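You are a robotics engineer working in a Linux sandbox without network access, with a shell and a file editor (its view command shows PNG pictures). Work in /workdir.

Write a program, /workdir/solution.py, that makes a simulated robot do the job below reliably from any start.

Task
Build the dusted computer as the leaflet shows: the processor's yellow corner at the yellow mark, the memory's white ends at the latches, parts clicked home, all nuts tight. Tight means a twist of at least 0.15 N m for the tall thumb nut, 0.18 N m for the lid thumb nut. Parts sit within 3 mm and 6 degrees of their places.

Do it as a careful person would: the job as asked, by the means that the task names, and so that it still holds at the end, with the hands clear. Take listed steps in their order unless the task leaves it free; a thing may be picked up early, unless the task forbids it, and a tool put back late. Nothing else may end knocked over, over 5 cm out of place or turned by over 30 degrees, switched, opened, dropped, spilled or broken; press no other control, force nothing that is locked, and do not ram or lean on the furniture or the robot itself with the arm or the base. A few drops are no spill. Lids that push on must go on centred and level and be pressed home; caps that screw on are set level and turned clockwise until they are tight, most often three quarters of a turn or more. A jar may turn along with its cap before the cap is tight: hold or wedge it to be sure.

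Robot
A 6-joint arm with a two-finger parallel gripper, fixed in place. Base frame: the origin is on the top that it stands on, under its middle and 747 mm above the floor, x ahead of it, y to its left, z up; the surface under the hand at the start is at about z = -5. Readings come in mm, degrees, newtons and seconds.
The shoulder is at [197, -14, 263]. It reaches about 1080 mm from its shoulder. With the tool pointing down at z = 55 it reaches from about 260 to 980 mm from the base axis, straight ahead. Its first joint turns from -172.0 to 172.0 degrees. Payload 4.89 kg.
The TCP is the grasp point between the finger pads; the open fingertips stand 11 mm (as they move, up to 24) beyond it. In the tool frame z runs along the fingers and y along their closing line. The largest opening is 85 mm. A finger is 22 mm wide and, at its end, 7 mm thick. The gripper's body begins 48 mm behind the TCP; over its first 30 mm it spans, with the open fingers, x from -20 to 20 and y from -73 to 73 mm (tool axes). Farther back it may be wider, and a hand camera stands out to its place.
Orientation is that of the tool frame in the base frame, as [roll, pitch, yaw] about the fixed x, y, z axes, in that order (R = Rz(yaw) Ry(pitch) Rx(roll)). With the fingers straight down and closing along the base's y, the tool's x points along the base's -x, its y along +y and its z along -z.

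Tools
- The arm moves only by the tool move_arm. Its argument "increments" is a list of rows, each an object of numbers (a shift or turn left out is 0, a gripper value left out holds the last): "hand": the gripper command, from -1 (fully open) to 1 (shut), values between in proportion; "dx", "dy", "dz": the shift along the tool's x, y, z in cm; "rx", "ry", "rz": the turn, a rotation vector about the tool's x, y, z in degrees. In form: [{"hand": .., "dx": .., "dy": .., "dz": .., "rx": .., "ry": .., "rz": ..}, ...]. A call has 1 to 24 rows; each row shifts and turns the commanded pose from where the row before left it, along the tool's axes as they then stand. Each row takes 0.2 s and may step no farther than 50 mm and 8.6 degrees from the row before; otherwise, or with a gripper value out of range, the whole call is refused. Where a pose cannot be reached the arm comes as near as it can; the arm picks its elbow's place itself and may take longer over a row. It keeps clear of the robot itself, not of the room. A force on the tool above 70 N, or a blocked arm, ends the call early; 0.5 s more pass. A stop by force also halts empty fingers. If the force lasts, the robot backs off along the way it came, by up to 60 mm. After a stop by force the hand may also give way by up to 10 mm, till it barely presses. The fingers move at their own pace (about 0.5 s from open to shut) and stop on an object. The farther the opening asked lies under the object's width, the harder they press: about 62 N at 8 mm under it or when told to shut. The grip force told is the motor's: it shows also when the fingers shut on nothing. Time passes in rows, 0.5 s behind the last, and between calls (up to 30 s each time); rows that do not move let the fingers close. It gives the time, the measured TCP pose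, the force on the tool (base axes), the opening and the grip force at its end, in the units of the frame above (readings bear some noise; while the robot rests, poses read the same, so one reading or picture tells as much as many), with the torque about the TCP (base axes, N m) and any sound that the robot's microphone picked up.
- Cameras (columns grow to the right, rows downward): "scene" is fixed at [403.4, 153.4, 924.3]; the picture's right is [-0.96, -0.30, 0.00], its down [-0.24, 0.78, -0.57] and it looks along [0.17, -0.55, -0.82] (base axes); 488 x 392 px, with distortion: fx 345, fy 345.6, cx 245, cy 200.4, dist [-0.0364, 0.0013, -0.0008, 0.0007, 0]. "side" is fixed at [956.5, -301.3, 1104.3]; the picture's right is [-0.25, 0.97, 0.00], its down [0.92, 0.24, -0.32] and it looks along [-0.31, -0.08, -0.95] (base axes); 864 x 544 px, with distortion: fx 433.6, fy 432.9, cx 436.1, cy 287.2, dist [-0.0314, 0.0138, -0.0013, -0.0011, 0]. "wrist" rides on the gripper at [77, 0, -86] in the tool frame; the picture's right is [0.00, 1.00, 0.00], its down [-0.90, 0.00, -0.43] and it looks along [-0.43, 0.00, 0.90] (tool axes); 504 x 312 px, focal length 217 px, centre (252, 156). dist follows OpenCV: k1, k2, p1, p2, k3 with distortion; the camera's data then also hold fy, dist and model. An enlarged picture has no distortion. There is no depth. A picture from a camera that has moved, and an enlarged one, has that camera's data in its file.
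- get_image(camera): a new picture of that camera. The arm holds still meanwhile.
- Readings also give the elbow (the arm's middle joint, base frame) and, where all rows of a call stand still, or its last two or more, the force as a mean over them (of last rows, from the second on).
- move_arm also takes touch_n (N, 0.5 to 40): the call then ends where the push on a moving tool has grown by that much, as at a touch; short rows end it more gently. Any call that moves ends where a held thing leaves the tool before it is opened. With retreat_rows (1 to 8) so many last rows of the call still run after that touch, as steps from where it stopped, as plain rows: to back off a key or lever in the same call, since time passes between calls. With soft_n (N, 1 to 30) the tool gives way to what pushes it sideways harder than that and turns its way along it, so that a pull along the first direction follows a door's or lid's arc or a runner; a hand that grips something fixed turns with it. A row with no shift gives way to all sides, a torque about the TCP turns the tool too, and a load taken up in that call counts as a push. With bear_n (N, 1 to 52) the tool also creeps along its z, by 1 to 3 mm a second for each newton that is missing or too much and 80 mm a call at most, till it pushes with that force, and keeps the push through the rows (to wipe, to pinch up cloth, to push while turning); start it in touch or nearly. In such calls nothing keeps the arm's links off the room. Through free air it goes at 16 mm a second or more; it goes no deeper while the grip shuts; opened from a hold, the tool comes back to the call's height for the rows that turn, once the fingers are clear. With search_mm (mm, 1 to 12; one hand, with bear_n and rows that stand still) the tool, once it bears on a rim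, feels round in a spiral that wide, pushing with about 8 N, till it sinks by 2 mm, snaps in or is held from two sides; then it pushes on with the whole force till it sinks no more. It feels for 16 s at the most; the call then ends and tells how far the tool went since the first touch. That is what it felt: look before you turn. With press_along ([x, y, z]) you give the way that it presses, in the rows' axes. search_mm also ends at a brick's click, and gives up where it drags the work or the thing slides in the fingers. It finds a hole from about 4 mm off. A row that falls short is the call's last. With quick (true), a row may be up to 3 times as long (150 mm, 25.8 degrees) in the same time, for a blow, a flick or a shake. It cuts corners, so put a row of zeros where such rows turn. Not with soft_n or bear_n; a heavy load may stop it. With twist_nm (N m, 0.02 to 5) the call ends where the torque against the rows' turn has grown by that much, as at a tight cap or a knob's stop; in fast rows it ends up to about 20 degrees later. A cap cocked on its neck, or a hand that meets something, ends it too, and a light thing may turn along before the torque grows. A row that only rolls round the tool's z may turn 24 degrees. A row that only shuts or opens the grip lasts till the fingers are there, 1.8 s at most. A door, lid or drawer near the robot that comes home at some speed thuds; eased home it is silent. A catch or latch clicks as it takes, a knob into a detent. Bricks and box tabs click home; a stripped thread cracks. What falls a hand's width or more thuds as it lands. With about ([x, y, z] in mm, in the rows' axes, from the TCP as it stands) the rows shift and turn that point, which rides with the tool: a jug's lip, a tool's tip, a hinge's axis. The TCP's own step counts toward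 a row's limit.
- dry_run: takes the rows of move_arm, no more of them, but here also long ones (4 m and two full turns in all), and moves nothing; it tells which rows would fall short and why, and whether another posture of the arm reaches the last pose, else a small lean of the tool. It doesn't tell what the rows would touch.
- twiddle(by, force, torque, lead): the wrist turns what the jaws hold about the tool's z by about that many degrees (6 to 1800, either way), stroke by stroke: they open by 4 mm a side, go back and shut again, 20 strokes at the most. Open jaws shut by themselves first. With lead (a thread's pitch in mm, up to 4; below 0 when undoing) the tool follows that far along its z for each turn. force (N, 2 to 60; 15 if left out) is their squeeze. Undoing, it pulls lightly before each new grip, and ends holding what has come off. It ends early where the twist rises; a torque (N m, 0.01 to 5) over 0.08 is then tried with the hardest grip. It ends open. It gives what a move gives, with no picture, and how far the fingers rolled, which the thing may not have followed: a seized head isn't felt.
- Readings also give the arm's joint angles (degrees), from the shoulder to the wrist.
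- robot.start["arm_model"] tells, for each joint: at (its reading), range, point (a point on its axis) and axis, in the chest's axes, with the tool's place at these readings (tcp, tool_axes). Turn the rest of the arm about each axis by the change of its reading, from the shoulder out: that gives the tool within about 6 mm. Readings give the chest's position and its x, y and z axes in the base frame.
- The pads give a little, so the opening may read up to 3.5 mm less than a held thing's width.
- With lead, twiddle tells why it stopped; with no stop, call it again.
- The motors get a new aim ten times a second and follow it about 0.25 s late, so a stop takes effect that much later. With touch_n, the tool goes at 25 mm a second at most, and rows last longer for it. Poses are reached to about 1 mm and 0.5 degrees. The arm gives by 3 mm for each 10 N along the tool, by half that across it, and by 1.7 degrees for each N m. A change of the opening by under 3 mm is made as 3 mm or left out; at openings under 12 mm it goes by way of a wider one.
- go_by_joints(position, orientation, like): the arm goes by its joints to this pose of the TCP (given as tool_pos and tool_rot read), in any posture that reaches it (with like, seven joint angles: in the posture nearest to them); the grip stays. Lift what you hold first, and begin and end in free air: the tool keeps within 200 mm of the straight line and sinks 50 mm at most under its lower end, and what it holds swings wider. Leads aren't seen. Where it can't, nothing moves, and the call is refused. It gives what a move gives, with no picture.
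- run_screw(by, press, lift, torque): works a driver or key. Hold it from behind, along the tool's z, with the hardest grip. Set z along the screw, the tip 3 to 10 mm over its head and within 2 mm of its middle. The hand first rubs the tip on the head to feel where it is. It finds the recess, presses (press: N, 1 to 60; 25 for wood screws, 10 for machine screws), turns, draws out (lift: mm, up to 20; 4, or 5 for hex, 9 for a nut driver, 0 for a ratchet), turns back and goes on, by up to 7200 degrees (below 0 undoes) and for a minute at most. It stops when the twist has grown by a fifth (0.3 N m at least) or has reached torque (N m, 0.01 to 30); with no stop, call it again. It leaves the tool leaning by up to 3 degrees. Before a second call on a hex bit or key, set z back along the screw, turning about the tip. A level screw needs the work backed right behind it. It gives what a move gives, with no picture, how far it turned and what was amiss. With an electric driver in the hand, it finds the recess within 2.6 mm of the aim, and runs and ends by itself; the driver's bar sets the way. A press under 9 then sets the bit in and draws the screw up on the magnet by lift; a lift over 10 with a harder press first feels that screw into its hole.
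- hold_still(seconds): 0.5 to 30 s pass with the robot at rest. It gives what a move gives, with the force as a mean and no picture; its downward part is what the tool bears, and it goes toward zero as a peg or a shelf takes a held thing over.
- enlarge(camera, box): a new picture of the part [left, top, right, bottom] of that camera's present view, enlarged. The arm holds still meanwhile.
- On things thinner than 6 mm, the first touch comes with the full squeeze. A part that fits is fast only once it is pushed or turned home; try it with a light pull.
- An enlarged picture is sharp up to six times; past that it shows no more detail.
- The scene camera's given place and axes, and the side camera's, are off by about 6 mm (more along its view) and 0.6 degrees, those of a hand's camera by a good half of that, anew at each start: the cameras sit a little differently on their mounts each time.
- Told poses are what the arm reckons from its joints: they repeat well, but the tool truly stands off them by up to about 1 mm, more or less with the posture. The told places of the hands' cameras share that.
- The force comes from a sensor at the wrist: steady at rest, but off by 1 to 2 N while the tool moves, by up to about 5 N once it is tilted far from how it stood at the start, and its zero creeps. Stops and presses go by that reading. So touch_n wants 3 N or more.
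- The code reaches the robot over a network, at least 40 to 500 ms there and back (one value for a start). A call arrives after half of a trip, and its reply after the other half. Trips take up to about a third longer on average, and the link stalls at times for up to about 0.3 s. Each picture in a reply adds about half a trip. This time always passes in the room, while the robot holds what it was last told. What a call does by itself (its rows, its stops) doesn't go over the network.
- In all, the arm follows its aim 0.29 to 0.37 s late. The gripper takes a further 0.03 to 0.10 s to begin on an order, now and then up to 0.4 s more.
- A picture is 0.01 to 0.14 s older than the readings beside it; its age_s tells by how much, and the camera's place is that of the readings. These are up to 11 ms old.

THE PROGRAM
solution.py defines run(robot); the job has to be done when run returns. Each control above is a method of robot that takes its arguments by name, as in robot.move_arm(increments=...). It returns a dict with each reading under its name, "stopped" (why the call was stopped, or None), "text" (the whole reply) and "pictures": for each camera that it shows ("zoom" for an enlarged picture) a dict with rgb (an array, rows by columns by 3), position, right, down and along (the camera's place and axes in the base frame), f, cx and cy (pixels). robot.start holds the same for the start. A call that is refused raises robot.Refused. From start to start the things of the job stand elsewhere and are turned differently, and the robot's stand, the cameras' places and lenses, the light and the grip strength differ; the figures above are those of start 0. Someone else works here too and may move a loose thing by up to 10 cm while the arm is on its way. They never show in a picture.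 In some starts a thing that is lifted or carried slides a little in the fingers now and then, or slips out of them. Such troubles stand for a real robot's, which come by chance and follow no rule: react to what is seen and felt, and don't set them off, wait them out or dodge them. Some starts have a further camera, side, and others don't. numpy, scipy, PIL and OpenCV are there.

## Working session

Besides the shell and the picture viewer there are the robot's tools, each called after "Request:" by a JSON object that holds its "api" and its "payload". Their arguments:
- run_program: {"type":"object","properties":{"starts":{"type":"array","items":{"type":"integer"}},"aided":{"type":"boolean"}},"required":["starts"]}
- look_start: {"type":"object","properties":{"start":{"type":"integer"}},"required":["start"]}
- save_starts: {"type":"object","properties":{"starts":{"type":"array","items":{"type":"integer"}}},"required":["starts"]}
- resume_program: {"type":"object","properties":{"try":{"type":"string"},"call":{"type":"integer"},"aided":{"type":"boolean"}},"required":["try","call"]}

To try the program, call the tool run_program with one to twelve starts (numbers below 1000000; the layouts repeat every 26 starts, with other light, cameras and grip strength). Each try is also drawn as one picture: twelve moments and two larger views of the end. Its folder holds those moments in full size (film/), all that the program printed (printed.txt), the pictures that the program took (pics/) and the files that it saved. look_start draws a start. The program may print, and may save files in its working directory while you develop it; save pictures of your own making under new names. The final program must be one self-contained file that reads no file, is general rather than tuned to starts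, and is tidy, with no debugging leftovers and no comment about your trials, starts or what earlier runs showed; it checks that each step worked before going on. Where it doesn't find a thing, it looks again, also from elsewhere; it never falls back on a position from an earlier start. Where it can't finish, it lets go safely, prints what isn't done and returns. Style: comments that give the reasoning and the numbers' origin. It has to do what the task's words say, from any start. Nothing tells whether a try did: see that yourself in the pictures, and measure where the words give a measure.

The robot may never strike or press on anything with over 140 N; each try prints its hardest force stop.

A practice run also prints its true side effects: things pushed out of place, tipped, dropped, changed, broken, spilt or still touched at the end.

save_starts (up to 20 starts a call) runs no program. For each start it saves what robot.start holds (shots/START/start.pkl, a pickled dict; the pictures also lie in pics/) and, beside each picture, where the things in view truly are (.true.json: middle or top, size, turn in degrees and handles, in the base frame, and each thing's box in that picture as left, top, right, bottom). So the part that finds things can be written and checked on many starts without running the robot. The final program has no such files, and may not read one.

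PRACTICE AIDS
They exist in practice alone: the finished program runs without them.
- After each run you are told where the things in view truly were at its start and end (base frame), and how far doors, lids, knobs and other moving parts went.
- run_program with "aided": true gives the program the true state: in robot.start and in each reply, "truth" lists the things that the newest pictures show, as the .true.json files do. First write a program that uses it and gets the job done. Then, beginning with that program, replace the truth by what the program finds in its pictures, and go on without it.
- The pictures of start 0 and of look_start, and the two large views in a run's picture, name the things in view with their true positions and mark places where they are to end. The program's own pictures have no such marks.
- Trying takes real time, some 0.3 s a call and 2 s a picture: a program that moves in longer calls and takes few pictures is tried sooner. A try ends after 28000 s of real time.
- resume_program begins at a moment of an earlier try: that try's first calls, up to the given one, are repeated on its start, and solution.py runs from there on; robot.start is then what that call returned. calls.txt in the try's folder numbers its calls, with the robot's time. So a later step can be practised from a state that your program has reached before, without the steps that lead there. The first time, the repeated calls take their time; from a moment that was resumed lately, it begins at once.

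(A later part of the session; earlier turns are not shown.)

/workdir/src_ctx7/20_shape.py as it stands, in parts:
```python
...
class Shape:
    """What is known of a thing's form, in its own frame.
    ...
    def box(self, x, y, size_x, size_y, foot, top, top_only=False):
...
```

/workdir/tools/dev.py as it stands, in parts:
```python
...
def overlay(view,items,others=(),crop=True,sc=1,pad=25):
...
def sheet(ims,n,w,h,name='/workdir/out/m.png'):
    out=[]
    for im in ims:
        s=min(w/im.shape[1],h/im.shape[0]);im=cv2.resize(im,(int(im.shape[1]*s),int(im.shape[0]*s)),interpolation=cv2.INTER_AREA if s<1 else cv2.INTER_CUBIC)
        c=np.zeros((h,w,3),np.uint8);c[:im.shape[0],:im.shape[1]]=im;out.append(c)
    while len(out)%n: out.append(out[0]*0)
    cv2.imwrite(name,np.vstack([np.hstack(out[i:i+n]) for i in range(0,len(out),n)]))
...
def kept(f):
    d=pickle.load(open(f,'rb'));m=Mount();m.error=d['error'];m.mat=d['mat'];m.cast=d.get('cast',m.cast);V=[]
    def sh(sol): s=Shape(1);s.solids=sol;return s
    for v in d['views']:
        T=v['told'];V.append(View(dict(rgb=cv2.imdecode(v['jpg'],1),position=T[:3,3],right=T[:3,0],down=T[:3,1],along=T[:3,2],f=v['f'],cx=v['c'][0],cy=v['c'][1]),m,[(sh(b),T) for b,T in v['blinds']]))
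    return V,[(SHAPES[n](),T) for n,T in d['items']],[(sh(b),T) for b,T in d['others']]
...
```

```bash
cd /workdir && cat src/75_eyes.py
```

```text
# -------------------------------------------------------------------- eyes

SURE, LIKELY = 0.7, 0.5  # merits of a sighting; look-alikes reach about 0.5
NEAR, FAR = 120, 240  # how far round a place a search goes; someone may move a thing by 100 mm
SURVEY_HEIGHT = 540  # of the camera: the whole mat is in view and the hand is well above the leaflet


class Astray(Trouble):
    """A thing is not where it was thought to be."""

    def __init__(self, thing):
        super().__init__(f"the {thing.name} was not where it should be")
        self.thing = thing


class Eyes:
    """Finding things with the cameras."""

    def __init__(self, bench):
        self.bench, self.arm = bench, bench.arm

    def tool_for(self, eye, heading, lean):
        """The tool pose that puts the camera at a place; at a lean of 25 it looks straight down."""
        return flat(*eye, heading) @ turn(X, 180) @ turn(Y, lean) @ shift(*-self.arm.lens[:3, 3])

    def sightings(self, thing, view, middle, radius, most=6):
        """A thing's fits in a view, as it usually rests on the plane through a middle."""
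        fits = sightings(view, thing.shape, thing.usual, thing.period if thing.usual is UPRIGHT else 360,
                         middle, radius, self.bench.screens(*self.bench.load(thing)), most)
        twins = [t.middle for t in self.bench.parts if t is not thing and t.name == thing.name and not t.missing]
        return [fit for fit in fits if all(norm(apply(fit.T, thing.corners().mean(0)) - twin) > 15 for twin in twins)]

    def surveys(self, places):
        """Panoramas from high above each place, looking four ways."""
        root = self.arm.kinematics.root[:2]
        for place in places:
            way = place[:2] - root
            eye = (*(root + way * np.clip(norm(way), 450, 620) / norm(way)), SURVEY_HEIGHT)
            tools = [self.tool_for(eye, bearing(way) + heading, 20) for heading in (20, 100, 190, 280)]
            tools = [tool for tool in tools if self.bench.is_free(tool)]
            while tools:
                tools.sort(key=self.bench.effort)
                self.bench.travel(tools.pop(0))
                view = self.arm.picture(3, tiles=(3, 3))
                DEV.keep("survey", [view])
                yield view

    def find(self, things, views):
        """Go through views, and add more, till all the things have been seen for sure."""
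        best = {thing: Fit(None, 0, 0) for thing in things}
        for thing in things:
            thing.missing = True
        for view in itertools.chain(list(views), self.surveys(self.lookouts())):
            for thing in things:
                if thing.missing:
                    middle = (*self.bench.frame.T[:2, 3], self.bench.height)
                    best[thing] = best_of([best[thing], *self.sightings(thing, view, middle, 680)])
                    if best[thing].merit > SURE:
                        self.bench.move(thing, best[thing].T)
                        views += [view] * (view not in views)
            if not any(thing.missing for thing in things):
                break
        for thing in things:
            if best[thing].T is not None:  # even a poor sighting tells where to look first
                thing.T, thing.missing = best[thing].T, best[thing].merit < LIKELY
            DEV.seen("find", thing, best[thing])

    def find_frame(self):
        """The fixed cameras tell roughly where the frame is; the hand's camera makes sure."""
        frame, hints = self.bench.frame, []
        middle = (*self.arm.kinematics.root[:2], self.bench.height)
        self.arm.line(shift(z=SURVEY_HEIGHT - 110 - self.arm.tool[2, 3]) @ self.arm.tool)
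        for camera in self.arm.robot.start["pictures"]:
            view = View(self.arm.robot.get_image(camera=camera)["pictures"][camera], Mount())
            hints += self.sightings(frame, view, middle, 950)[:1]
        places = [fit.T[:3, 3] for fit in sorted(hints, key=lambda fit: -fit.merit) if fit.merit > 0.1]
        DEV.log("hints", [(fit.merit, fit.T[:2, 3]) for fit in hints])
        for view in self.surveys(places + [self.arm.tool[:3, 3]]):
            # Neither the table's height nor the camera's is known well yet, so a sighting is fitted more freely.
            fits = [fit_closely([view], frame.shape, fit.T, (10, 10, 15, 0.4, 0.4, 2), (), UPRIGHT)
                    for fit in self.sightings(frame, view, middle, 950)[:2]]
            fit = max(fits, key=lambda fit: fit.support, default=None)
            if fit and fit.support > 0.6:
                self.bench.move(frame, level(fit.T))
                self.bench.height = frame.T[2, 3]
                beside = view.project(1.12 * frame.shape.surround["not dark"], frame.T)
                self.arm.mount.mat = np.median(sample(view.rgb, beside), axis=0)
                red, blue, *_ = np.median(sample(view.hues, view.project(frame.shape.spots["dark"], frame.T)), axis=0)
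                self.arm.mount.cast = np.float32([red + 0.08, 0, blue - 0.07])  # the base is a slightly bluish grey
                DEV.seen("find", frame, fit)
                return
        raise Trouble("the frame is nowhere to be seen")

    def circle(self, points):
        """Views of some points from all sides, or as nearly so as the arm gets."""
        bench, middle, views = self.bench, points.mean(0), []
        outward = bearing(middle - self.arm.kinematics.root)
        for heading, lean in ((320, 25), (280, -5), (220, 45), (180, 0), (100, 40), (80, 0), (30, 5)):
            for tip, distance, share in itertools.product((0, -15, 15, -30, -45), (270, 330, 400), (1, 0.5, 0)):
                tool = self.tool_for((0, 0, 0), heading, 15 + share * (lean - 15))
                tool = flat(*middle, outward) @ turn(Y, tip) @ tool
                tool = shift(*-distance * (tool @ self.arm.lens @ turn(X, 8))[:3, 2]) @ tool
                if bench.is_free(tool, 2 * TRAVEL_MARGIN):
                    bench.travel(tool)
                    views.append(self.arm.close_up(points))
                    if bench.held:
                        views[-1].blinds.append((bench.held.shape, self.arm.tool @ bench.in_hand))
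                    break
        return views

    def calibrate(self):
        """Fit the camera's mounting error and the frame's pose to views of the frame from all sides."""
        bench, frame = self.bench, self.bench.frame
        views = self.circle(apply(frame.T, frame.corners(8) * (1, 1, 0.5)))
        for reach in (16, 8, 4):
            fit = fit_edges(views, frame.shape, frame.T, (10, 10, 10, 0.05, 0.05, 2), reach, mount=self.arm.mount)
            frame.T = level(fit.T)
        DEV.keep("calib", views)
        DEV.seen("calib", frame, fit, len(views), to_twist(self.arm.mount.error))
        if fit.support < 0.7 or len(views) < 4:
            raise Trouble("the views of the frame do not agree")
        bench.height = frame.T[2, 3]

    def lookouts(self):
        """Places from above which the table can be searched."""
        T, half = self.bench.mat
        return sorted((apply(T, (*(0.7 * half * corner), 0)) for corner in (*CORNERS, (0, 0))), key=norm)

    def get_bearings(self):
        """Find everything on the table."""
        bench = self.bench
        self.find_frame()
        views = list(self.surveys([bench.frame.T[:3, 3]]))
        self.map_mat(views)
        fixtures = [bench.holder, bench.leaflet]
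        self.find(fixtures, views)
        for thing in fixtures:
            if thing.missing:
                raise Trouble(f"the {thing.name} is nowhere to be seen")
        mat, half = bench.mat
        if apply(inv(mat), bench.leaflet.T[:3, 3])[1] < 0:
            mat = mat @ turn(Z, 180)
        bench.walls.append((wall_shape(), mat @ shift(y=-half[1])))
        self.calibrate()
        self.map_mat(views)
        self.find([bench.holder, *(part for part in bench.parts if part.berth is None)], views)
        for part in bench.parts:
            if part.berth is not None:
                bench.move(part, part.berth.pose)
                part.on, part.doubt = bench.holder, part.play

    def map_mat(self, views):
        """Note the mat's outline: the patch of its colour that lies round the frame."""
        steps = np.arange(-700, 700, 4)
        cells = lattice(steps, steps, (0,)) + self.bench.frame.T[:3, 3]
        is_mat = np.any([view.inside(view.project(cells)) & (view.likeness("mat", cells) > 0.7)
                         for view in views], axis=0)
        grid = cv2.erode(is_mat.reshape(len(steps), -1).astype(np.uint8), np.ones((3, 3)))
        labels = cv2.connectedComponents(grid)[1].ravel()
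        beside = labels[self.bench.frame.shape.distance(apply(inv(self.bench.frame.T), cells)) < 20]
        middle, size, heading = cv2.minAreaRect(np.float32(cells[np.isin(labels, beside[beside > 0]), :2]))
        lengthwise = flat(*middle, self.bench.height, heading + 90 * (size[0] < size[1]))
        self.bench.mat = lengthwise, np.array([max(size), min(size)]) / 2

    def check(self, thing, views):
        """Whether views from all sides leave a thing about where it was; if they show it nudged, note that."""
        doubt = ANYHOW if thing in self.bench.parts else ON_THE_MAT
        fit = fit_edges(views, thing.shape, thing.T, doubt, 3, self.bench.screens(thing), inv(thing.rest))
        DEV.seen("check", thing, fit)
        if fit.count < len(thing.shape.points) / 2:  # too little of it shows
            return True
        # Such views are taken from afar, and agree with each other to about 2 mm.
        if fit.support > 0.6 and norm(apply(fit.T, thing.corners()) - apply(thing.T, thing.corners())).mean() > 4:
            self.note(thing, fit.T)
        return fit.support > 0.45

    def note(self, thing, T):
        bench = self.bench
        if thing not in bench.parts:
            return bench.move(thing, flat(*T[:2, 3], thing.T[2, 3], bearing(T[:3, 0])))
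        # A round part's rests are told with its x upward.
        bench.move(thing, T @ turn(Z, bearing(T[2, :3])) if thing.period == ANY_TURN else T)
        thing.built = thing.built and thing.seat_reached() is not None
        if not thing.built:
            thing.on, thing.doubt = bench.carrier(thing), AS_FOUND
        if thing.is_berthed():
            berth = thing.berth.pose @ thing.pivot
            play = to_twist(inv(berth) @ thing.T @ thing.pivot) * np.greater(thing.play, 1)
            thing.T, thing.doubt = berth @ from_twist(play) @ inv(thing.pivot), thing.play

    def search(self, thing, views, middle, radius):
        """The best fit of a thing that may lie anyhow in views of a place."""
        bench, others = self.bench, self.bench.screens(*self.bench.load(thing))
        hunches, heights = [thing.T] * (thing.T is not None), [bench.height]
        if thing in bench.parts:
            seats = [seat for seat in (thing.seat, thing.berth) if seat]
            hunches += [shift(z=rise) @ seat.pose for seat in seats for rise in {0, seat.catch}]
            # It may lie on the board or the holder, which are equally high, or on the rim of its seat.
            heights += [bench.height + 16, thing.seat.pose[2, 3] + thing.seat.depth]
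        fits = [fit for view, height in itertools.product(views[:3], heights)
                for fit in self.sightings(thing, view, (*middle[:2], height), 1.5 * radius, 3)[:1]]
        hunches += [fit.T for fit in sorted(fits, key=lambda fit: -fit.merit)[:5]]
        top = max((apply(T, shape.points)[:, 2].max() for shape, T in others if shape.extent < 170), default=0)
        return locate(views, thing, hunches, others, bench, max(top + 10, bench.height + 60))

    def take_stock(self, middle, radius, wanted):
        """Look at a place from all sides: check all that is loose there, and search for what is missing."""
        bench, middle = self.bench, np.array([*middle[:2], self.bench.height])
        views = self.circle(middle + lattice((-radius, radius), (-radius, radius), (0, 30)))
        DEV.keep("stock", views)
        DEV.mark("stock", None)
        loose = [part for part in bench.parts if not (part.built and (part.snaps or part.pitch))]
        near = [thing for thing in (bench.frame, bench.holder, *loose) if thing is not bench.held and (
            thing is wanted or thing.T is not None and norm(thing.middle - middle) < radius + thing.shape.extent + 60)]
        for thing in near:
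            if thing.missing or not self.check(thing, views):
                fit = self.search(thing, views, middle, radius)
                DEV.seen("locate", thing, fit)
                # The frame has no look-alike, and shows only dimly through the lid.
                if fit.merit > (LIKELY if thing.missing else SURE) * (0.4 if thing is bench.frame else 1):
                    self.note(thing, fit.T)
                elif thing in bench.parts and thing.built:
                    thing.missing = False  # it is seen nowhere else, so it only shows badly

    def seek(self, thing):
        """Search for a missing thing where it was, then in a wider circle, then all over the table."""
        places = [(thing.middle, radius) for radius in (NEAR, FAR)] if thing.T is not None else []
        for middle, radius in places + [(place, FAR) for place in self.lookouts()]:
            if thing.missing:
                self.take_stock(middle, radius, thing)
        if thing.missing:
            raise Hopeless(f"the {thing.name} is nowhere to be seen")

    def frame_on(self, thing, T, margin=10, most_tiles=2):
        return self.arm.close_up(apply(T, thing.corners(margin)), most_tiles)

    def refit(self, thing, views, guess, doubt, pivot=UPRIGHT, more=()):
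        """Fit a thing near a guess, and judge the fit by its edges and colours."""
        others = [*self.bench.screens(thing), *more]
        fit = fit_closely(views, thing.shape, guess, doubt, others, pivot)
        DEV.seen("refit", thing, fit, "by", to_twist(inv(guess @ pivot) @ fit.T @ pivot))
        return fit

    def look_at(self, part, views):
        """Add a view of a lying part to views and correct its pose."""
        bench, holder = self.bench, self.bench.holder
        if part.on is holder and not views:
            fit = self.refit(holder, [self.arm.picture()], holder.T, (4, 4, 0.3, 0.02, 0.02, 2))
            if fit.support < 0.6:
                raise Astray(holder)
            bench.move(holder, fit.T)
        views.append(self.frame_on(part, part.T))
        fit = self.refit(part, views, part.T, part.doubt, part.pivot)
        DEV.keep("look", views, [(part, fit.T)], self.bench.screens(part))
        if fit.support < (0.6 if fit.merit > 0.3 else 0.8):
            raise Astray(part)
        part.T = fit.T

    def look_in_hand(self, view):
        """Correct how the held part sits in the hand: it can slide and swivel between the pads.

        One picture tells little of depth, so a slide is believed only if it explains more of the
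        edges that run across the picture, since those are the ones that it would move.
        """
        bench, part = self.bench, self.bench.held
        guess, pads = self.arm.tool @ bench.in_hand, inv(bench.in_hand) @ shift(z=fingertip(self.arm.opening) - 5)

        def crosswise(fit):
            _, pixels, normals = view.outline(part.shape, fit.T, bench.screens())
            contrast = view.edges_near(pixels, normals, max(2.0, 0.5 * view.scale(self.arm.tool[:3, 3])))[1]
            return np.mean([0, *(contrast[abs(normals[:, 1]) > 0.7] > FAINT_EDGE)])

        # It can be cocked between the pads only if they have closed since they took it.
        cocked = 0 if part.pitch else max(0, self.arm.held_width - self.arm.opening - 1)
        kept, *slid = (self.refit(part, [view], guess, (along, 0.3 + cocked, deep, 0.02 + cocked, swivel, 0.2), pads)
                       for along, deep, swivel in ((0.4, 0.03, 0.03), (3, 3, 0.5), (5, 5, 5)))
        best = kept if kept.support > 0.5 else Fit(guess, 0.5, 0)
        for fit in slid:
            if fit.support > best.support and crosswise(fit) > crosswise(best) + 0.1:
                best = fit
        DEV.log("in hand", [kept, *slid, best].index(best))
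        bench.in_hand = inv(self.arm.tool) @ best.T

    def look_at_seat(self, seat, span, doubt):
        """Correct the held part's pose and its seat's from one picture, so that the camera's errors cancel."""
        bench, part, base = self.bench, self.bench.held, seat.base
        around = seat.pose[:3, 3] + lattice((-span, span), (-span, span), (0,))
        view = self.arm.close_up(np.vstack([apply(self.arm.tool @ bench.in_hand, part.corners(5)), around]), 6)
        DEV.keep("seat", [view], [(part, self.arm.tool @ bench.in_hand)])
        self.look_in_hand(view)
        held = (part.shape, self.arm.tool @ bench.in_hand)
        if base is None:
            spots = seat.pose[:3, 3] + lattice(*[np.arange(-20, 21, 4)] * 2, (0,))
            spots = spots[view.sees(spots, Shape(1), UPRIGHT, [held, *bench.screens()])]
            if (view.likeness("mat", spots) < 0.1).sum() > 15:
                raise Trouble("something lies where it was to be put down")
            return
        if bench.lid.built:  # its tinted pane dims the frame's edges, but the studs stand out
            fit = fit_closely([view], stud_shape(), seat.pose, (2 * doubt, 2 * doubt, 0.2, *[0.01] * 3), [held], UPRIGHT)
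            fit.T = fit.T @ inv(seat.T)
            DEV.seen("stud", base, fit, "by", (fit.T - base.T)[:3, 3])
        else:
            doubts = (doubt, doubt, 0.2, 0.01, 0.01, doubt / 4)
            fit = self.refit(base, [view], base.T, doubts, shift(*seat.T[:3, 3]), [held])
        DEV.keep("seat", [view], [(part, held[1]), (base, fit.T)], bench.screens(base))
        if fit.count > 100:  # else too little of it shows
            if fit.support > (0.4 if part is bench.lid else 0.6):
                bench.move(base, fit.T)
            elif doubt > 1:
                raise Astray(base)

    def is_seated(self, part, seat, short=0.2):
        """Whether a picture shows a part in its seat, the right way round, within half of what is allowed.

        short is how far above its seat it may still be.
        """
        views = [self.frame_on(part, seat.pose, 15, 4)]
        seated, free = (self.refit(part, views, seat.pose, doubt)
                        for doubt in ((0.7, 0.7, short, 0.2, 0.2, 1), (3, 3, 3, 4, 4, 3)))
        DEV.keep("built", views, [(part, seated.T), (part, free.T)])
        miss = to_twist(inv(seat.pose) @ free.T) * (1, 1, 1, 1, 1, part.period != ANY_TURN)
        if free.support > seated.support + 0.06 and (norm(miss[:3]) > 1.3 + short or norm(miss[3:]) > 3):
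            return False
        part.T = seated.T
        return seated.support > 0.55 and seated.merit > 0.15
```

```bash
cd /workdir && cat src/80_builder.py
```

```text
# ----------------------------------------------------------------- builder

MOST_TRIES = 12  # at one part, before the job is given up
# Two and a half times the twist asked for, since a reading is off by up to 0.15 N m,
# and half of what the fingers can bring to bear.
TIGHT = 0.45
DRAWING_FORCE = 15  # N on a part that is drawn along
STROKE_STEP = 20  # degrees of a row that turns a nut
# Where a part is tried, along and across the pads. The grip fixes it across them, so it is mostly off along them.
ASIDES = ((0, 0), (0, 0), (0.8, 0), (-0.8, 0), (0, 0.6), (0, -0.6), (1.6, 0), (-1.6, 0), (2.4, 0), (-2.4, 0))


class Builder:
    """The steps of the job."""

    def __init__(self, robot):
        self.arm = Arm(robot)
        self.bench = Bench(self.arm)
        self.eyes = Eyes(self.bench)
        self.grip, self.seat = None, None  # how the part in work is held, and where it is going
        self.misses = 0  # grips in a row that came to nothing
        self.aim = self.arm.tool  # the tool pose that the step in work is after

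    def grasp(self, part, grip):
        arm, bench, views = self.arm, self.bench, []

        def goal(rise):
            return shift(z=rise) @ part.lie @ grip.coming

        self.misses += 1
        self.aim, cost = goal(0), bench.awkwardness(part, goal(0), grip.opening)
        bench.travel(bench.free_above(goal(70)))
        arm.jaws(OPEN)
        self.eyes.look_at(part, views)
        if max(apart(self.aim, goal(0))) > 2 and bench.awkwardness(part, goal(0), grip.opening) > cost + 60:
            raise Trouble("there is less room beside it than there seemed to be")
        sway = abs((apply(part.T, part.corners()) - apply(part.lie, part.corners())) @ goal(0)[:3, 1]).max()
        arm.jaws(grip.opening + 2 * max(sway - 1, 0))  # the jaws set a leaning part straight as they shut
        top, tips = apply(part.T, part.shape.points)[:, 2].max(), apply(goal(0), fingertip(grip.width) * Z)[2]
        above = max(22, top - tips + 8)
        if not arm.line(goal(above), 10, touch_n=6):
            raise Trouble("the hand met something above it")
        self.eyes.look_at(part, views)
        arm.settle(goal(above), 0.5)
        unladen = arm.force[2]
        if not arm.line(goal(0), 4, touch_n=5) and apart(arm.tool, goal(0))[0] > 2:
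            raise Trouble("the fingers met something beside it")
        arm.settle(goal(0), 0.6, 1)
        DEV.keep("before", [self.arm.picture()], [(part, part.T)])
        # A finger may pass over a board's thin contacts; then the jaws hold its body.
        width = arm.grip(grip.width, grip.width - part.contacts * abs(grip.T[2, 1]))
        if not width:
            raise Astray(part)
        # The jaws bring the part to their middle and square to their pads; the rest of their miss stays.
        miss = to_twist(inv(arm.tool) @ (part.T if part.doubt is AS_FOUND else part.lie) @ grip.coming)
        bench.held = part
        bench.in_hand = from_twist(miss * (1, 0, 1, 0, 1, 0)) @ inv(grip.T) @ shift(z=(width - grip.width) / 2)
        arm.ease()
        # The lid weighs under 3 N and no other part over 1 N, so with 2 N more something else hangs on it.
        if not arm.rise(25, 5, touch_n=8) or unladen - arm.force[2] > (5.5 if part is bench.lid else 3.5):
            arm.line(goal(0), 2, touch_n=6)
            self.let_go()
            raise Trouble("it caught on something as it was lifted")
        part.on, self.misses = None, 0

    def draw_out(self, part):
        """Draw a part along under the shut fingertips, as far as it follows easily."""
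        arm, bench, self.misses = self.arm, self.bench, 0
        self.aim, pull = bench.way_out(part)
        touch = inv(part.T) @ self.aim
        DEV.log("way out", self.aim, pull)
        bench.travel(bench.free_above(shift(z=70) @ self.aim))
        arm.jaws(OPEN)
        self.eyes.look_at(part, [])
        arm.jaws(0)
        if not arm.line(shift(z=14) @ part.T @ touch, 10, touch_n=6):
            raise Trouble("the hand met something above it")
        if arm.rise(-22, 2, touch_n=4):
            raise Astray(part)
        begin = arm.tool
        for _ in range(round(norm(pull) / 15)):
            if norm(arm.force[:2]) < DRAWING_FORCE:
                arm.wipe(15 * unit(pull), DRAWING_FORCE)
        part.T, part.on, part.missing = shift(*(arm.tool - begin)[:3, 3]) @ part.T, None, True
        arm.ease()
        self.withdraw()

    def let_go(self):
        arm, bench = self.arm, self.bench
        arm.ease()
        bench.held.T, bench.held = arm.tool @ bench.in_hand, None
        arm.jaws(self.grip.opening)

    def withdraw(self):
        """Rise from a part and open the jaws wide, out of the camera's way."""
        if not self.arm.rise(50, 8, touch_n=5):
            raise Trouble("the fingers caught on something")
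        self.arm.jaws(OPEN)

    def height(self, seat):
        """How far the held part is above a seat."""
        return (self.arm.tool @ self.bench.in_hand - seat.pose)[2, 3]

    def lower(self, seat, snaps=False):
        """Bring the held part down into a seat. Where it sticks, lift it, look again and try a little aside."""
        arm, bench = self.arm, self.bench

        def goal(rise, along=0.0, across=0.0):
            tool = seat.pose @ inv(bench.in_hand)
            return shift(*(rise * Z + along * unit(np.cross(tool[:3, 1], Z)) + across * tool[:3, 1])) @ tool

        self.aim = goal(0)
        bench.travel(bench.free_above(goal(seat.depth + 30)))
        self.eyes.look_at_seat(seat, 90, 2)
        for attempt, aside in enumerate(ASIDES):
            if not arm.line(goal(seat.depth + 5), 5, touch_n=8 if attempt else 4):
                raise Trouble("it met something above its place")
            if seat.base is not None:
                self.eyes.look_at_seat(seat, 45, 0.5)
                arm.settle(goal(seat.depth + 3, *aside), angle=min(0.3, 30 / bench.held.shape.extent))
            arm.line(goal(-4, *aside), 1, touch_n=3.5)
            allowed = 6 if seat.base is None else seat.catch + min(1.8 + 0.3 * attempt, 3)
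            DEV.log("height", attempt, self.height(seat))
            if self.height(seat) < allowed and (not snaps or self.press(seat, attempt > 1)):
                return
            arm.ease()
            if seat.base is None:
                break
        raise Trouble("it does not go into its place")

    def press(self, seat, insist):
        """Press the held part, by steps up to the 45 N that a fit may take and a little more, till it snaps home.

        False if it stands on something and does not sink at all.
        """
        start = self.height(seat)
        for force in (15, 25, 35, 45, 52):
            self.arm.bear(force)
            if self.arm.snapped:
                self.arm.bear(force)
                return True
            if force > 20 and start > 2 and start - self.height(seat) < 0.7 and not insist:
                break
        return start - self.height(seat) > 2.5 or self.height(seat) < 2

    def press_with_fingertips(self, part, seat):
        """Press home a part that slid in the fingers instead."""
        arm, top = self.arm, part.shape.points[:, 2].max()
        tool = shift(*apply(seat.pose, (0, 0, top + fingertip(0)))) @ pose((seat.pose @ part.grips[0].T)[:3, :3])
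        tool = min((tool, tool @ turn(Z, 180)), key=self.bench.effort)
        self.bench.travel(shift(z=50) @ tool)
        arm.jaws(0)
        arm.line(shift(z=-2) @ tool, 3, touch_n=4)
        for force in (25, 40, 52):
            if not arm.snapped:
                arm.bear(force)
        arm.ease()
        self.withdraw()

    def stroke(self, nut):
        """The tool pose at a nut from which the hand can turn farthest, and by how many steps."""
        bench, grip, runs = self.bench, nut.grips[0], [[]]
        tools = [nut.seat.pose @ turn(Z, angle) @ grip.T for angle in range(0, 360, STROKE_STEP)]
        rolls = [(solution[0][6], tool) for tool in tools if (solution := self.arm.kinematics.solve(tool))]
        for roll, tool in sorted(rolls, key=first):
            if abs(roll) < 168 and bench.clearance(tool, grip.opening, bench.obstacles(nut)) > -1:
                runs[-1].append(tool)
            else:
                runs.append([])
        run = max(runs, key=len)
        if len(run) < 5:
            raise Trouble("there is no room to turn it")
        return run[0], len(run) - 1

    def screw(self, nut, turns=None):
        """Turn a nut down stroke by stroke, by so many turns, or else till it is tight."""
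        arm, grip = self.arm, nut.grips[0]
        start, steps = self.stroke(nut)
        left = 360 * (nut.seat.catch / nut.pitch + 3 if turns is None else turns)
        arm.jaws(grip.opening)
        if apart(arm.tool, start)[0] > 8:
            self.bench.travel(start)
        while left > STROKE_STEP:
            back = arm.kinematics.solve(start)[0][6] - arm.reply["joint angles"][6]
            if abs(back) > 10:
                count = int(abs(back) / 23) + 1
                arm.roll(back / count, count, twist_nm=0.3)
            arm.line(start)
            arm.settle(start, 0.6, 0.6)
            zero, begin = arm.twist, arm.reply["joint angles"][6]
            if not arm.grip(grip.width):
                raise Astray(nut)
            end = begin + min(steps * STROKE_STEP, left)
            # Fast while it runs freely, then by small steps with a reading after each.
            arm.roll(STROKE_STEP, int((end - begin) / STROKE_STEP), bear_n=3, twist_nm=0.3)
            DEV.log("twist", arm.twist - zero, arm.reply["joint angles"][6] - begin)
            while arm.twist - zero < TIGHT and arm.reply["joint angles"][6] < end - 10:
                arm.roll(5, 2)
                DEV.log("twist", arm.twist - zero)
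            tight, left = arm.twist - zero >= TIGHT, left - (end - begin)
            arm.jaws(grip.opening)
            if tight:
                return
        if turns is None:
            raise Trouble("it does not get tight")

    def fasten(self, part, seat):
        """Turn or press home a part that has reached its seat; False if it does not sit as it should then."""
        mate = next((other for other in self.bench.parts if other.name == part.name and other.built), None)
        if part.pitch:
            # The first nut of a pair is left 0.8 mm short for now, or it would cock what it holds.
            way = min((part.T - seat.pose)[2, 3], seat.catch) - 0.8
            self.screw(part, None if mate else way / part.pitch)
            self.withdraw()
        if part.snaps and not self.arm.snapped:
            self.press_with_fingertips(part, seat)
        if part.snaps and self.arm.snapped:
            part.T = seat.pose
        elif not self.eyes.is_seated(part, seat, 2 if part.pitch and not mate else 0.2):
            return False
        if part.pitch and mate:
            for nut in (mate, part):
                self.screw(nut)
                self.withdraw()
        part.built, part.on, self.arm.snapped = True, seat.base, False
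        return True

    def deliver(self, part):
        """Take the held part to where it is going."""
        seat = self.seat
        for_good = seat.base is part.seat.base
        self.lower(seat, for_good and part.snaps)
        self.let_go()
        if not (for_good and part.pitch):
            self.withdraw()
        if not for_good:
            part.doubt = ON_THE_MAT if seat.base is None else part.play
            part.T, part.on, part.missing = part.lie, seat.base, tips_over(part.rest)
        elif not self.fasten(part, seat):
            raise Astray(part)

    def put_away(self):
        """Put the held part down in a free place; failing that, let it go where it first touches."""
        arm, bench, part = self.arm, self.bench, self.bench.held
        rest = part.rests[part.rank(self.seat.pose)]
        for _, _, self.seat in bench.ways_down(part, arm.tool @ bench.in_hand, [(0, self.grip)], rest):
            try:
                return self.deliver(part)
            except Trouble as trouble:
                if isinstance(trouble, Slip) or bench.held is None:
                    raise
                break
        arm.rise(bench.height - arm.tool[2, 3], 4, touch_n=4)
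        self.let_go()
        raise Astray(part)

    def advance(self, part):
        """Build a part in, or else bring it one step nearer to that."""
        bench = self.bench
        if bench.held is None:
            seat = part.seat_reached()
            if seat and self.fasten(part, seat):
                return
            way = bench.way(part, part.lie)
            _, self.grip, self.seat = bench.way_round(part, part.lie, cramped=True) if way is NO_WAY else way
            if self.grip is None or self.misses > 2 and part.doubt is AS_FOUND:
                return self.draw_out(part)
            DEV.log("way", _, self.grip.T, self.seat.T)
            self.arm.snapped = False
            self.grasp(part, self.grip)
        self.deliver(part)

    def take_note(self, trouble):
        """Note what a trouble tells of where things are."""
        bench = self.bench
        if isinstance(trouble, Slip) and bench.held:
            part, bench.held = bench.held, None
            part.T, part.on, part.missing = self.arm.tool @ bench.in_hand, None, True
        elif isinstance(trouble, Astray):
            trouble.thing.missing = True
        else:
            bench.mishaps.append(self.aim)

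    def get_clear(self):
        """Free the fingers of anything but a carried part, and rise into free air."""
        arm, bench = self.arm, self.bench
        arm.ease()
        if bench.held is None and arm.held_width:
            arm.jaws(arm.held_width + 8)
        arm.line(bench.free_above(arm.aim), 8, touch_n=12)
        if bench.held is None and bench.is_free(arm.aim):
            arm.jaws(OPEN)

    def look_again(self, part, place):
        """After a trouble at a place, find out how things stand."""
        needed = (self.bench.frame, self.bench.holder, part.seat.base, part)
        if place is not None and not any(thing.missing for thing in needed):
            self.eyes.take_stock(place, NEAR, None)
        for thing in needed:
            if thing.missing:
                self.eyes.seek(thing)

    def build(self):
        """Work through the leaflet; after each trouble look how things stand, and go on from there."""
        bench, tries, place, second_try = self.bench, dict.fromkeys(self.bench.parts, 0), None, False
        DEV.restore(self) or self.eyes.get_bearings()
        while part := bench.held or next((part for part in bench.parts if not part.built), None):
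            DEV.mark(part.name, self)
            tries[part] += 1
            if tries[part] > MOST_TRIES:
                raise Hopeless(f"the {part.name} could not be built in")
            try:
                if place is not None:
                    self.get_clear()
                self.look_again(part, place)
                second_try = bench.held is not None and not second_try
                if bench.held and not (second_try and self.is_due(part)):
                    self.put_away()
                elif self.is_due(part):
                    self.advance(part)
                place = None
            except Hopeless:
                raise
            except Trouble as trouble:
                print(f"Trouble with the {part.name}: {trouble}.")
                DEV.log("TROUBLE", part.name, trouble)
                self.take_note(trouble)
                place = self.arm.tool[:3, 3]

    def is_due(self, part):
        return all(earlier.built for earlier in self.bench.parts[:self.bench.parts.index(part)])

    def leave(self):
        """End with empty hands, well above the work."""
        with suppress(Trouble):
            if self.bench.held:
                self.put_away()
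        with suppress(Trouble):
            self.bench.held = None
            self.get_clear()
            self.bench.travel(self.bench.free_above(shift(z=60) @ self.arm.aim))


def run(robot):
    builder = Builder(robot)
    try:
        builder.build()
        print("The computer is built.")
    except Trouble as trouble:
        left = ", ".join(part.name for part in builder.bench.parts if not part.built)
        print(f"Stopped, because {trouble}. Not done: {left}.")
    finally:
        builder.leave()
```

```bash
cd /workdir && grep -n "def lid_shape" -A 28 src/50_things.py; grep -n -i "lid" src/55_kit.py; cat tools/st.py
```

```text
208:def lid_shape():
209-    s = Shape(2.5)
210-    for z in (0, 4):
211-        s.rect(0, 0, 259.5, 199.5, z)
212-    s.rect(0, 0, 211.8, 156, 4)  # window
213-    s.box(0, 0, 78, 15, 4.5, 26.5)  # handle
214-    for k in (-1, 1):
215-        s.solid(117.83 * k, 0, 23.85, 199.5, 0, 4)
216-        s.solid(0, 88.87 * k, 259.5, 21.75, 0, 4)
217-        s.ring(120 * k, 90 * k, 3.8, 4)
218-    s.spot("dark", *lattice((0, -28, 28), (0,), (26.5,)), *lattice((-118, 118), (-60, 0, 60), (4,)),
219-           *lattice((-100, -50, 0, 50, 100), (-89, 89), (4,)))
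220-    s.beside("not dark", *lattice((-80, 0, 80), (-55, 55), (4,)))
221-    return s
222-
223-
224-def lid_bulk():
225-    s = lid_shape()
226-    s.solid(0, 0, 212, 156, 0, 4)  # the pane, which does not show
227-    return s
228-
229-
230-def fingertip(opening):
231-    """How far the fingertips stand beyond the TCP: they swing on links 57 mm long."""
232-    return np.sqrt(57.15 ** 2 - (opening / 2 - 4.9) ** 2) - 32.4
233-
234-
235-def finger_links(opening):
236-    """One finger's links as (from, to) in the tool's y and z, with their half width in x."""
260:    lid = Part("lid", lid_shape(), in_frame(0, 0, 90, 14),
264:               box_pinches((0, 0, 17), (79, 16, 21), "xy"), period=180, bulk=lid_bulk())
265:    lid_nuts = [Part("lid nut", lid_nut_shape(), in_frame(120 * side, 90 * side, 94, 10, 3.3),
268:    return [processor, sink, *tall_nuts, fan, *sticks, card, power, drive, lid, *lid_nuts]
"helpers: bench from a state file"
exec(open('/workdir/tools/dev.py').read())
class A: pass
def bench_at(r,n):
    f=[f for f in sorted(glob.glob(f'/workdir/runs/{r}/state*')) if int(f[-8:-4])<=n][-1];st=pickle.load(open(f,'rb'))
    a=A();a.kinematics=Kinematics(start(0));a.opening=85;a.mount=Mount();b=Bench(a)
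    a.mount.error,a.mount.mat,a.lens,b.height,b.mat=st['error'],st['mat'],st['lens']@st['error'],st['height'],st['free'];b.walls.append((wall_shape(),st['wall']))
    for t,T,m in zip((b.frame,b.holder,b.leaflet,*b.parts),st['T'],st['missing']): t.T=T;t.missing=m
    N={t.name:t for t in (b.frame,b.holder,b.parts[1])}
    for p,d,x,on in zip(b.parts,st['doubt'],st['built'],st['on']): p.doubt=AS_FOUND if d[:2]==AS_FOUND[:2] else d;p.built=x;p.on=N.get(on)
    return b
def fmt(x):
    e=Rotation.from_matrix(x[:3,:3]).as_euler('xyz',degrees=True);return '<%.1f %.1f %.1f|%.1f %.1f %.1f>'%(*x[:3,3],*e)
def why(b,tool,opening,part):
    s=b.arm.kinematics.solve(tool)
    if s is None: return 'no ik'
    o='j%s'%s[0].round().astype(int)
    for k,(a,c,r) in enumerate(s[2]):
        for w,(wall,T) in enumerate(b.walls):
            d=wall.distance(apply(inv(T),np.linspace(a,c,9))).min()-r-10
            if d<15: o+=' link%d wall%d %.0f'%(k,w,d)
    W=b.walls;b.walls=[];o+=' gap %.1f'%b.clearance(tool,opening,b.obstacles(part));b.walls=W
    return o
class _D:
    def __getattr__(s,n): return (lambda *a:print('    ',*[fmt(x) if getattr(x,'shape',0)==(4,4) else str(x).replace('np.float64','') for x in a])) if n=='log' else (lambda *a,**k:None)
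DEV=_D()
```

```bash
cd /workdir && cat tools/dev.py; sed -n 1,123p src/20_shape.py | grep -n "def \|\"\"\"" ; ls runs/036_start114 | grep -E "v0(79|8)" | head -40; python3 tools/tl.py 036_start114 | tail -22
```

```text
import pickle,sys,glob,cv2,numpy as np,json,time,itertools
from scipy.spatial.transform import Rotation
np.set_printoptions(suppress=True,precision=2,linewidth=170)
for f in sorted(glob.glob('/workdir/src/*.py')): exec(compile(open(f).read(),f,'exec'))
def overlay(view,items,others=(),crop=True,sc=1,pad=25):
    im=view.rgb[...,::-1];im=(255*np.clip(im/max(60,np.percentile(im,99.5)),0,1)**.8).astype(np.uint8)
    im=cv2.resize(im,None,fx=sc,fy=sc,interpolation=cv2.INTER_CUBIC);A=[]
    for shape,T in items:
        _,px,_=view.outline(shape,T,others);A.append(px*sc)
        for u,v in px*sc-.5: cv2.circle(im,(int(u*16),int(v*16)),12,(255,0,255),-1,cv2.LINE_AA,4)
    A=np.vstack(A)
    if crop and len(A):
        lo=np.maximum(A.min(0)-pad,0).astype(int);hi=(A.max(0)+pad).astype(int);im=im[lo[1]:hi[1],lo[0]:hi[0]]
    return im
def sheet(ims,n,w,h,name='/workdir/out/m.png'):
    out=[]
    for im in ims:
        s=min(w/im.shape[1],h/im.shape[0]);im=cv2.resize(im,(int(im.shape[1]*s),int(im.shape[0]*s)),interpolation=cv2.INTER_AREA if s<1 else cv2.INTER_CUBIC)
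        c=np.zeros((h,w,3),np.uint8);c[:im.shape[0],:im.shape[1]]=im;out.append(c)
    while len(out)%n: out.append(out[0]*0)
    cv2.imwrite(name,np.vstack([np.hstack(out[i:i+n]) for i in range(0,len(out),n)]))
def fit_params(views,build,p0,T,doubt,mount=None,reaches=(2,1.5,1,.7,.5,.5),others=(),fitf=False,sig=2):
    "fit pose + shape parameters (+ mount). build(**params)->Shape"
    keys=list(p0);n=len(keys);f0=[v.focal for v in views]
    x=np.r_[np.zeros(6),to_twist(mount.error) if mount else np.zeros(6),0,[p0[k] for k in keys]].astype(float);x0=x.copy();x0[6:12]=0
    D=np.r_[doubt,MOUNT_DOUBT,1 if fitf else 1e-4,np.full(n,sig)]
    counts=[];orig=Shape._shares
    def mk(x,record=False):
        it=iter(counts)
        def sh(self,l,least):
            if record: r=orig(self,l,least);counts.append(r);return r
            return next(it)
        if record: counts.clear()
        Shape._shares=sh
        try:
            s=build(**dict(zip(keys,x[13:])));P=T@from_twist(x[:6])
            if mount: mount.error=from_twist(x[6:12])
            for v,f in zip(views,f0): v.focal=f*(1+x[12]/100)
            return s,P,[s.outline(apply(inv(P),v.camera[:3,3]))[0] for v in views]
        finally: Shape._shares=orig
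    for reach in reaches:
        s,P,allp=mk(x,True);M=[]
        for k,v in enumerate(views):
            for m in match_edges([v],s,P,reach,others):
                from scipy.spatial import cKDTree
                M.append((k,cKDTree(allp[k]).query(m[1])[1],m))
        def res(x):
            s,P,allp=mk(x);return np.concatenate([((views[k].project(allp[k][i],P)-m[3])*m[2]).sum(1) for k,i,m in M])
        r=res(x);J=np.array([(res(x+d)-r)/.01 for d in .01*np.eye(len(x))]).T
        w=np.concatenate([m[4] for k,i,m in M]);wd=np.concatenate([np.full(len(i),m[5]) for k,i,m in M])
        for _ in range(5):
            t=w/(1+(r/(.35*wd))**2)**2/(.35*wd)**2
            st=-np.linalg.solve(J.T@(t[:,None]*J)+np.diag(D**-2.),J.T@(t*r)+(x-x0)/D**2);x=x+st;r=r+J@st
    s,P,_=mk(x,True)
    print('pose',to_twist(P),'yaw %.2f'%bearing(P[:3,0]),'up',P[:3,2].round(4)*57.3,'support %.2f'%np.mean((abs(r)<1)&(w>.15)),'med %.2f'%np.median(abs(r)),*(('mount',x[6:12],'f',x[12]) if mount else ()))
    print(', '.join(f'{k}={v:.2f}' for k,v in zip(keys,x[13:])))
    return s,P
def load(pattern,mount): return [View(pickle.load(open(f,'rb')),mount) for f in sorted(glob.glob(pattern))]
def truth(i):
    T={}
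    for f in glob.glob(f'/workdir/shots/*/pics/*.true.json'):
        if int(f.split('/')[3])%26==i%26:
            for t in json.load(open(f))['things']:
                L=T.setdefault(t['name'],[])
                if all(norm(np.subtract(t['centre'],o['centre']))>8 for o in L): L.append(t)
    return T
def start(i): return pickle.load(open(f'/workdir/shots/{i}/start.pkl','rb'))

def stitched(i,k,verbose=False):
    P=[[pickle.load(open(f'/workdir/runs/008_start{i}/s{k}_{r}{c}.pkl','rb')) for c in range(3)] for r in range(2)]
    I=[[p['rgb'].astype(np.float32)+.5 for p in row] for row in P];A=[np.ones(6)];b=[np.zeros(3)]
    for r in range(2):
        for c in range(3):
            for r2,c2 in ((r,c+1),(r+1,c)):
                if r2<2 and c2<3:
                    u,v=(I[r][c][:,-1],I[r2][c2][:,0]) if r2==r else (I[r][c][-1],I[r2][c2][0])
                    a=np.zeros(6);a[r*3+c]=1;a[r2*3+c2]=-1;A.append(a);b.append(np.median(np.log(v/u),0))
    g=np.exp(np.linalg.lstsq(np.array(A),np.array(b),rcond=None)[0])
    if verbose: print(i,k,g.T.round(2).tolist())
    p=dict(P[0][0]);p['rgb']=np.clip(np.vstack([np.hstack([I[r][c]*g[r*3+c] for c in range(3)]) for r in range(2)]),0,255).astype(np.uint8)
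    p['truth']=[t for row in P for q in row for t in q['truth']]
    return p
def true_pose(t):
    n=t['name'];c=t['centre'];T=flat(*c,t['yaw'])
    if n=='tall thumb nut' and t['tilt']>45: return T@turn(Y,-78)@shift(z=-18.5)
    if n=='power module' and t['tilt']>45: return T@turn(X,90)@shift(z=-18)
    return T@shift(z=-t['size'][2]/2)
def kept(f):
    d=pickle.load(open(f,'rb'));m=Mount();m.error=d['error'];m.mat=d['mat'];m.cast=d.get('cast',m.cast);V=[]
    def sh(sol): s=Shape(1);s.solids=sol;return s
    for v in d['views']:
        T=v['told'];V.append(View(dict(rgb=cv2.imdecode(v['jpg'],1),position=T[:3,3],right=T[:3,0],down=T[:3,1],along=T[:3,2],f=v['f'],cx=v['c'][0],cy=v['c'][1]),m,[(sh(b),T) for b,T in v['blinds']]))
    return V,[(SHAPES[n](),T) for n,T in d['items']],[(sh(b),T) for b,T in d['others']]
SHAPES={'frame':frame_shape,'holder':holder_shape,'leaflet':leaflet_shape,'processor':processor_shape,'heat sink':sink_shape,'tall nut':tall_nut_shape,'fan':fan_shape,'memory stick':memory_shape,'network card':card_shape,'power module':power_shape,'drive':drive_shape,'lid':lid_shape,'lid nut':lid_nut_shape}

def ortho(v,T,x0,x1,y0,y1,z,sc=20,tick=2,plane='xy'):
    "rectified picture of plane z (or plane xz at y=z, yz at x=z) in frame T, with grid ticks"
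    xs=np.arange(x0,x1,1/sc);ys=np.arange(y1,y0,-1/sc);gx,gy=np.meshgrid(xs,ys);gz=gx*0+z
    P=np.dstack({'xy':[gx,gy,gz],'xz':[gx,gz,gy],'yz':[gz,gx,gy],'yx':[gy,gx,gz]}[plane])
    px=(v.project(P,T)-.5).astype(np.float32);im=cv2.remap(v.rgb[...,::-1],px,None,cv2.INTER_CUBIC)
    im=(255*np.clip(im/max(60,np.percentile(im,99.5)),0,1)**.7).astype(np.uint8)
    for x in range(int(np.ceil(x0/tick))*tick,int(x1),tick):
        u=int((x-x0)*sc);im[::6,u]=(0,255,255);cv2.putText(im,str(x),(u+1,10),0,.35,(255,0,255),1)
    for y in range(int(np.floor(y1/tick))*tick,int(y0),-tick):
        u=int((y1-y)*sc);im[u,::6]=(0,255,255);cv2.putText(im,str(y),(1,u-1),0,.35,(255,0,255),1)
    return im
4:    """What is known of a thing's form, in its own frame.
10:    """
12:    def __init__(self, spacing):
17:    def _add(self, points, tangents):
21:    def _shares(self, length, least):
25:    def line(self, a, b):
30:    def loop(self, corners):
34:    def rect(self, x, y, size_x, size_y, z):
37:    def ring(self, x, y, radius, z):
42:    def solid(self, x, y, size_x, size_y, foot, top, is_round=False):
47:    def box(self, x, y, size_x, size_y, foot, top, top_only=False):
56:    def rod(self, x, y, radius, foot, top, top_only=False):
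63:    def spot(self, colour, *points):
66:    def beside(self, colour, *points):
69:    def outline(self, eye):
70:        """Edge points and tangents for an eye; a rod's flanks depend on where that is."""
81:    def crossings(self, points, eye, grow):
82:        """For each solid, the share of the way from each point to the eye where it leaves that solid, or 0."""
97:    def hides(self, points, eye, grow=-0.12):
98:        """Which points a solid hides. Solids are shrunk a hair so as not to hide their own rims."""
101:    def skin(self, count):
102:        """Points strewn evenly over the surface, and the outward normals there."""
107:    def distance(self, points):
108:        """Distance of each point from the nearest solid, below zero inside."""
v0792_seat.pkl
v0797_seat.pkl
v0810_look.pkl
v0813_look.pkl
v0816_before.pkl
v0824_seat.pkl
v0830_seat.pkl
v0840_seat.pkl
v0848_seat.pkl
v0856_seat.pkl
v0871_seat.pkl
v0886_seat.pkl
036_start114 
processor@133: w
heat sink@182: w
tall nut@232: w w w w
fan@502: w
memory stick@553: w w
network card@646: w
power module@693: w w
drive@763: w
lid@808: w nogo#824
lid nut@1005: w astray#871 L(.93 e1) w w w 1253 end real 1396.38
```

```bash
cd /workdir && ls runs/036_start114 | grep -E "v(09|10|11|12)" | tr '\n' ' '; cat > /tmp/h1.py <<'E'
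exec(open('/workdir/tools/st.py').read())
ims=[]
for f in ['036_start114/v0810_look','036_start114/v0813_look','036_start114/v0816_before','036_start114/v0824_seat']:
    V,I,O=kept(f'/workdir/runs/{f}.pkl')
    s=Shape(2.5);s.box(0, 0, 78, 15, 4.5, 26.5)
    ims.append(overlay(V[-1],[(s,I[0][1])],(),True,2,80))
sheet(ims,2,800,520)
E
python3 /tmp/h1.py
```

```text
v0901_seat.pkl v0916_seat.pkl v0927_seat.pkl v0935_seat.pkl v0975_stock.pkl v0982_seat.pkl v0988_seat.pkl v1005_built.pkl v1009_look.pkl v1051_stock.pkl v1056_look.pkl v1061_look.pkl v1063_before.pkl v1073_seat.pkl v1081_seat.pkl v1105_built.pkl v1109_look.pkl v1114_look.pkl v1124_before.pkl v1134_seat.pkl v1143_look.pkl v1148_look.pkl v1154_before.pkl v1164_seat.pkl v1172_seat.pkl v1189_seat.pkl v1225_built.pkl 
```

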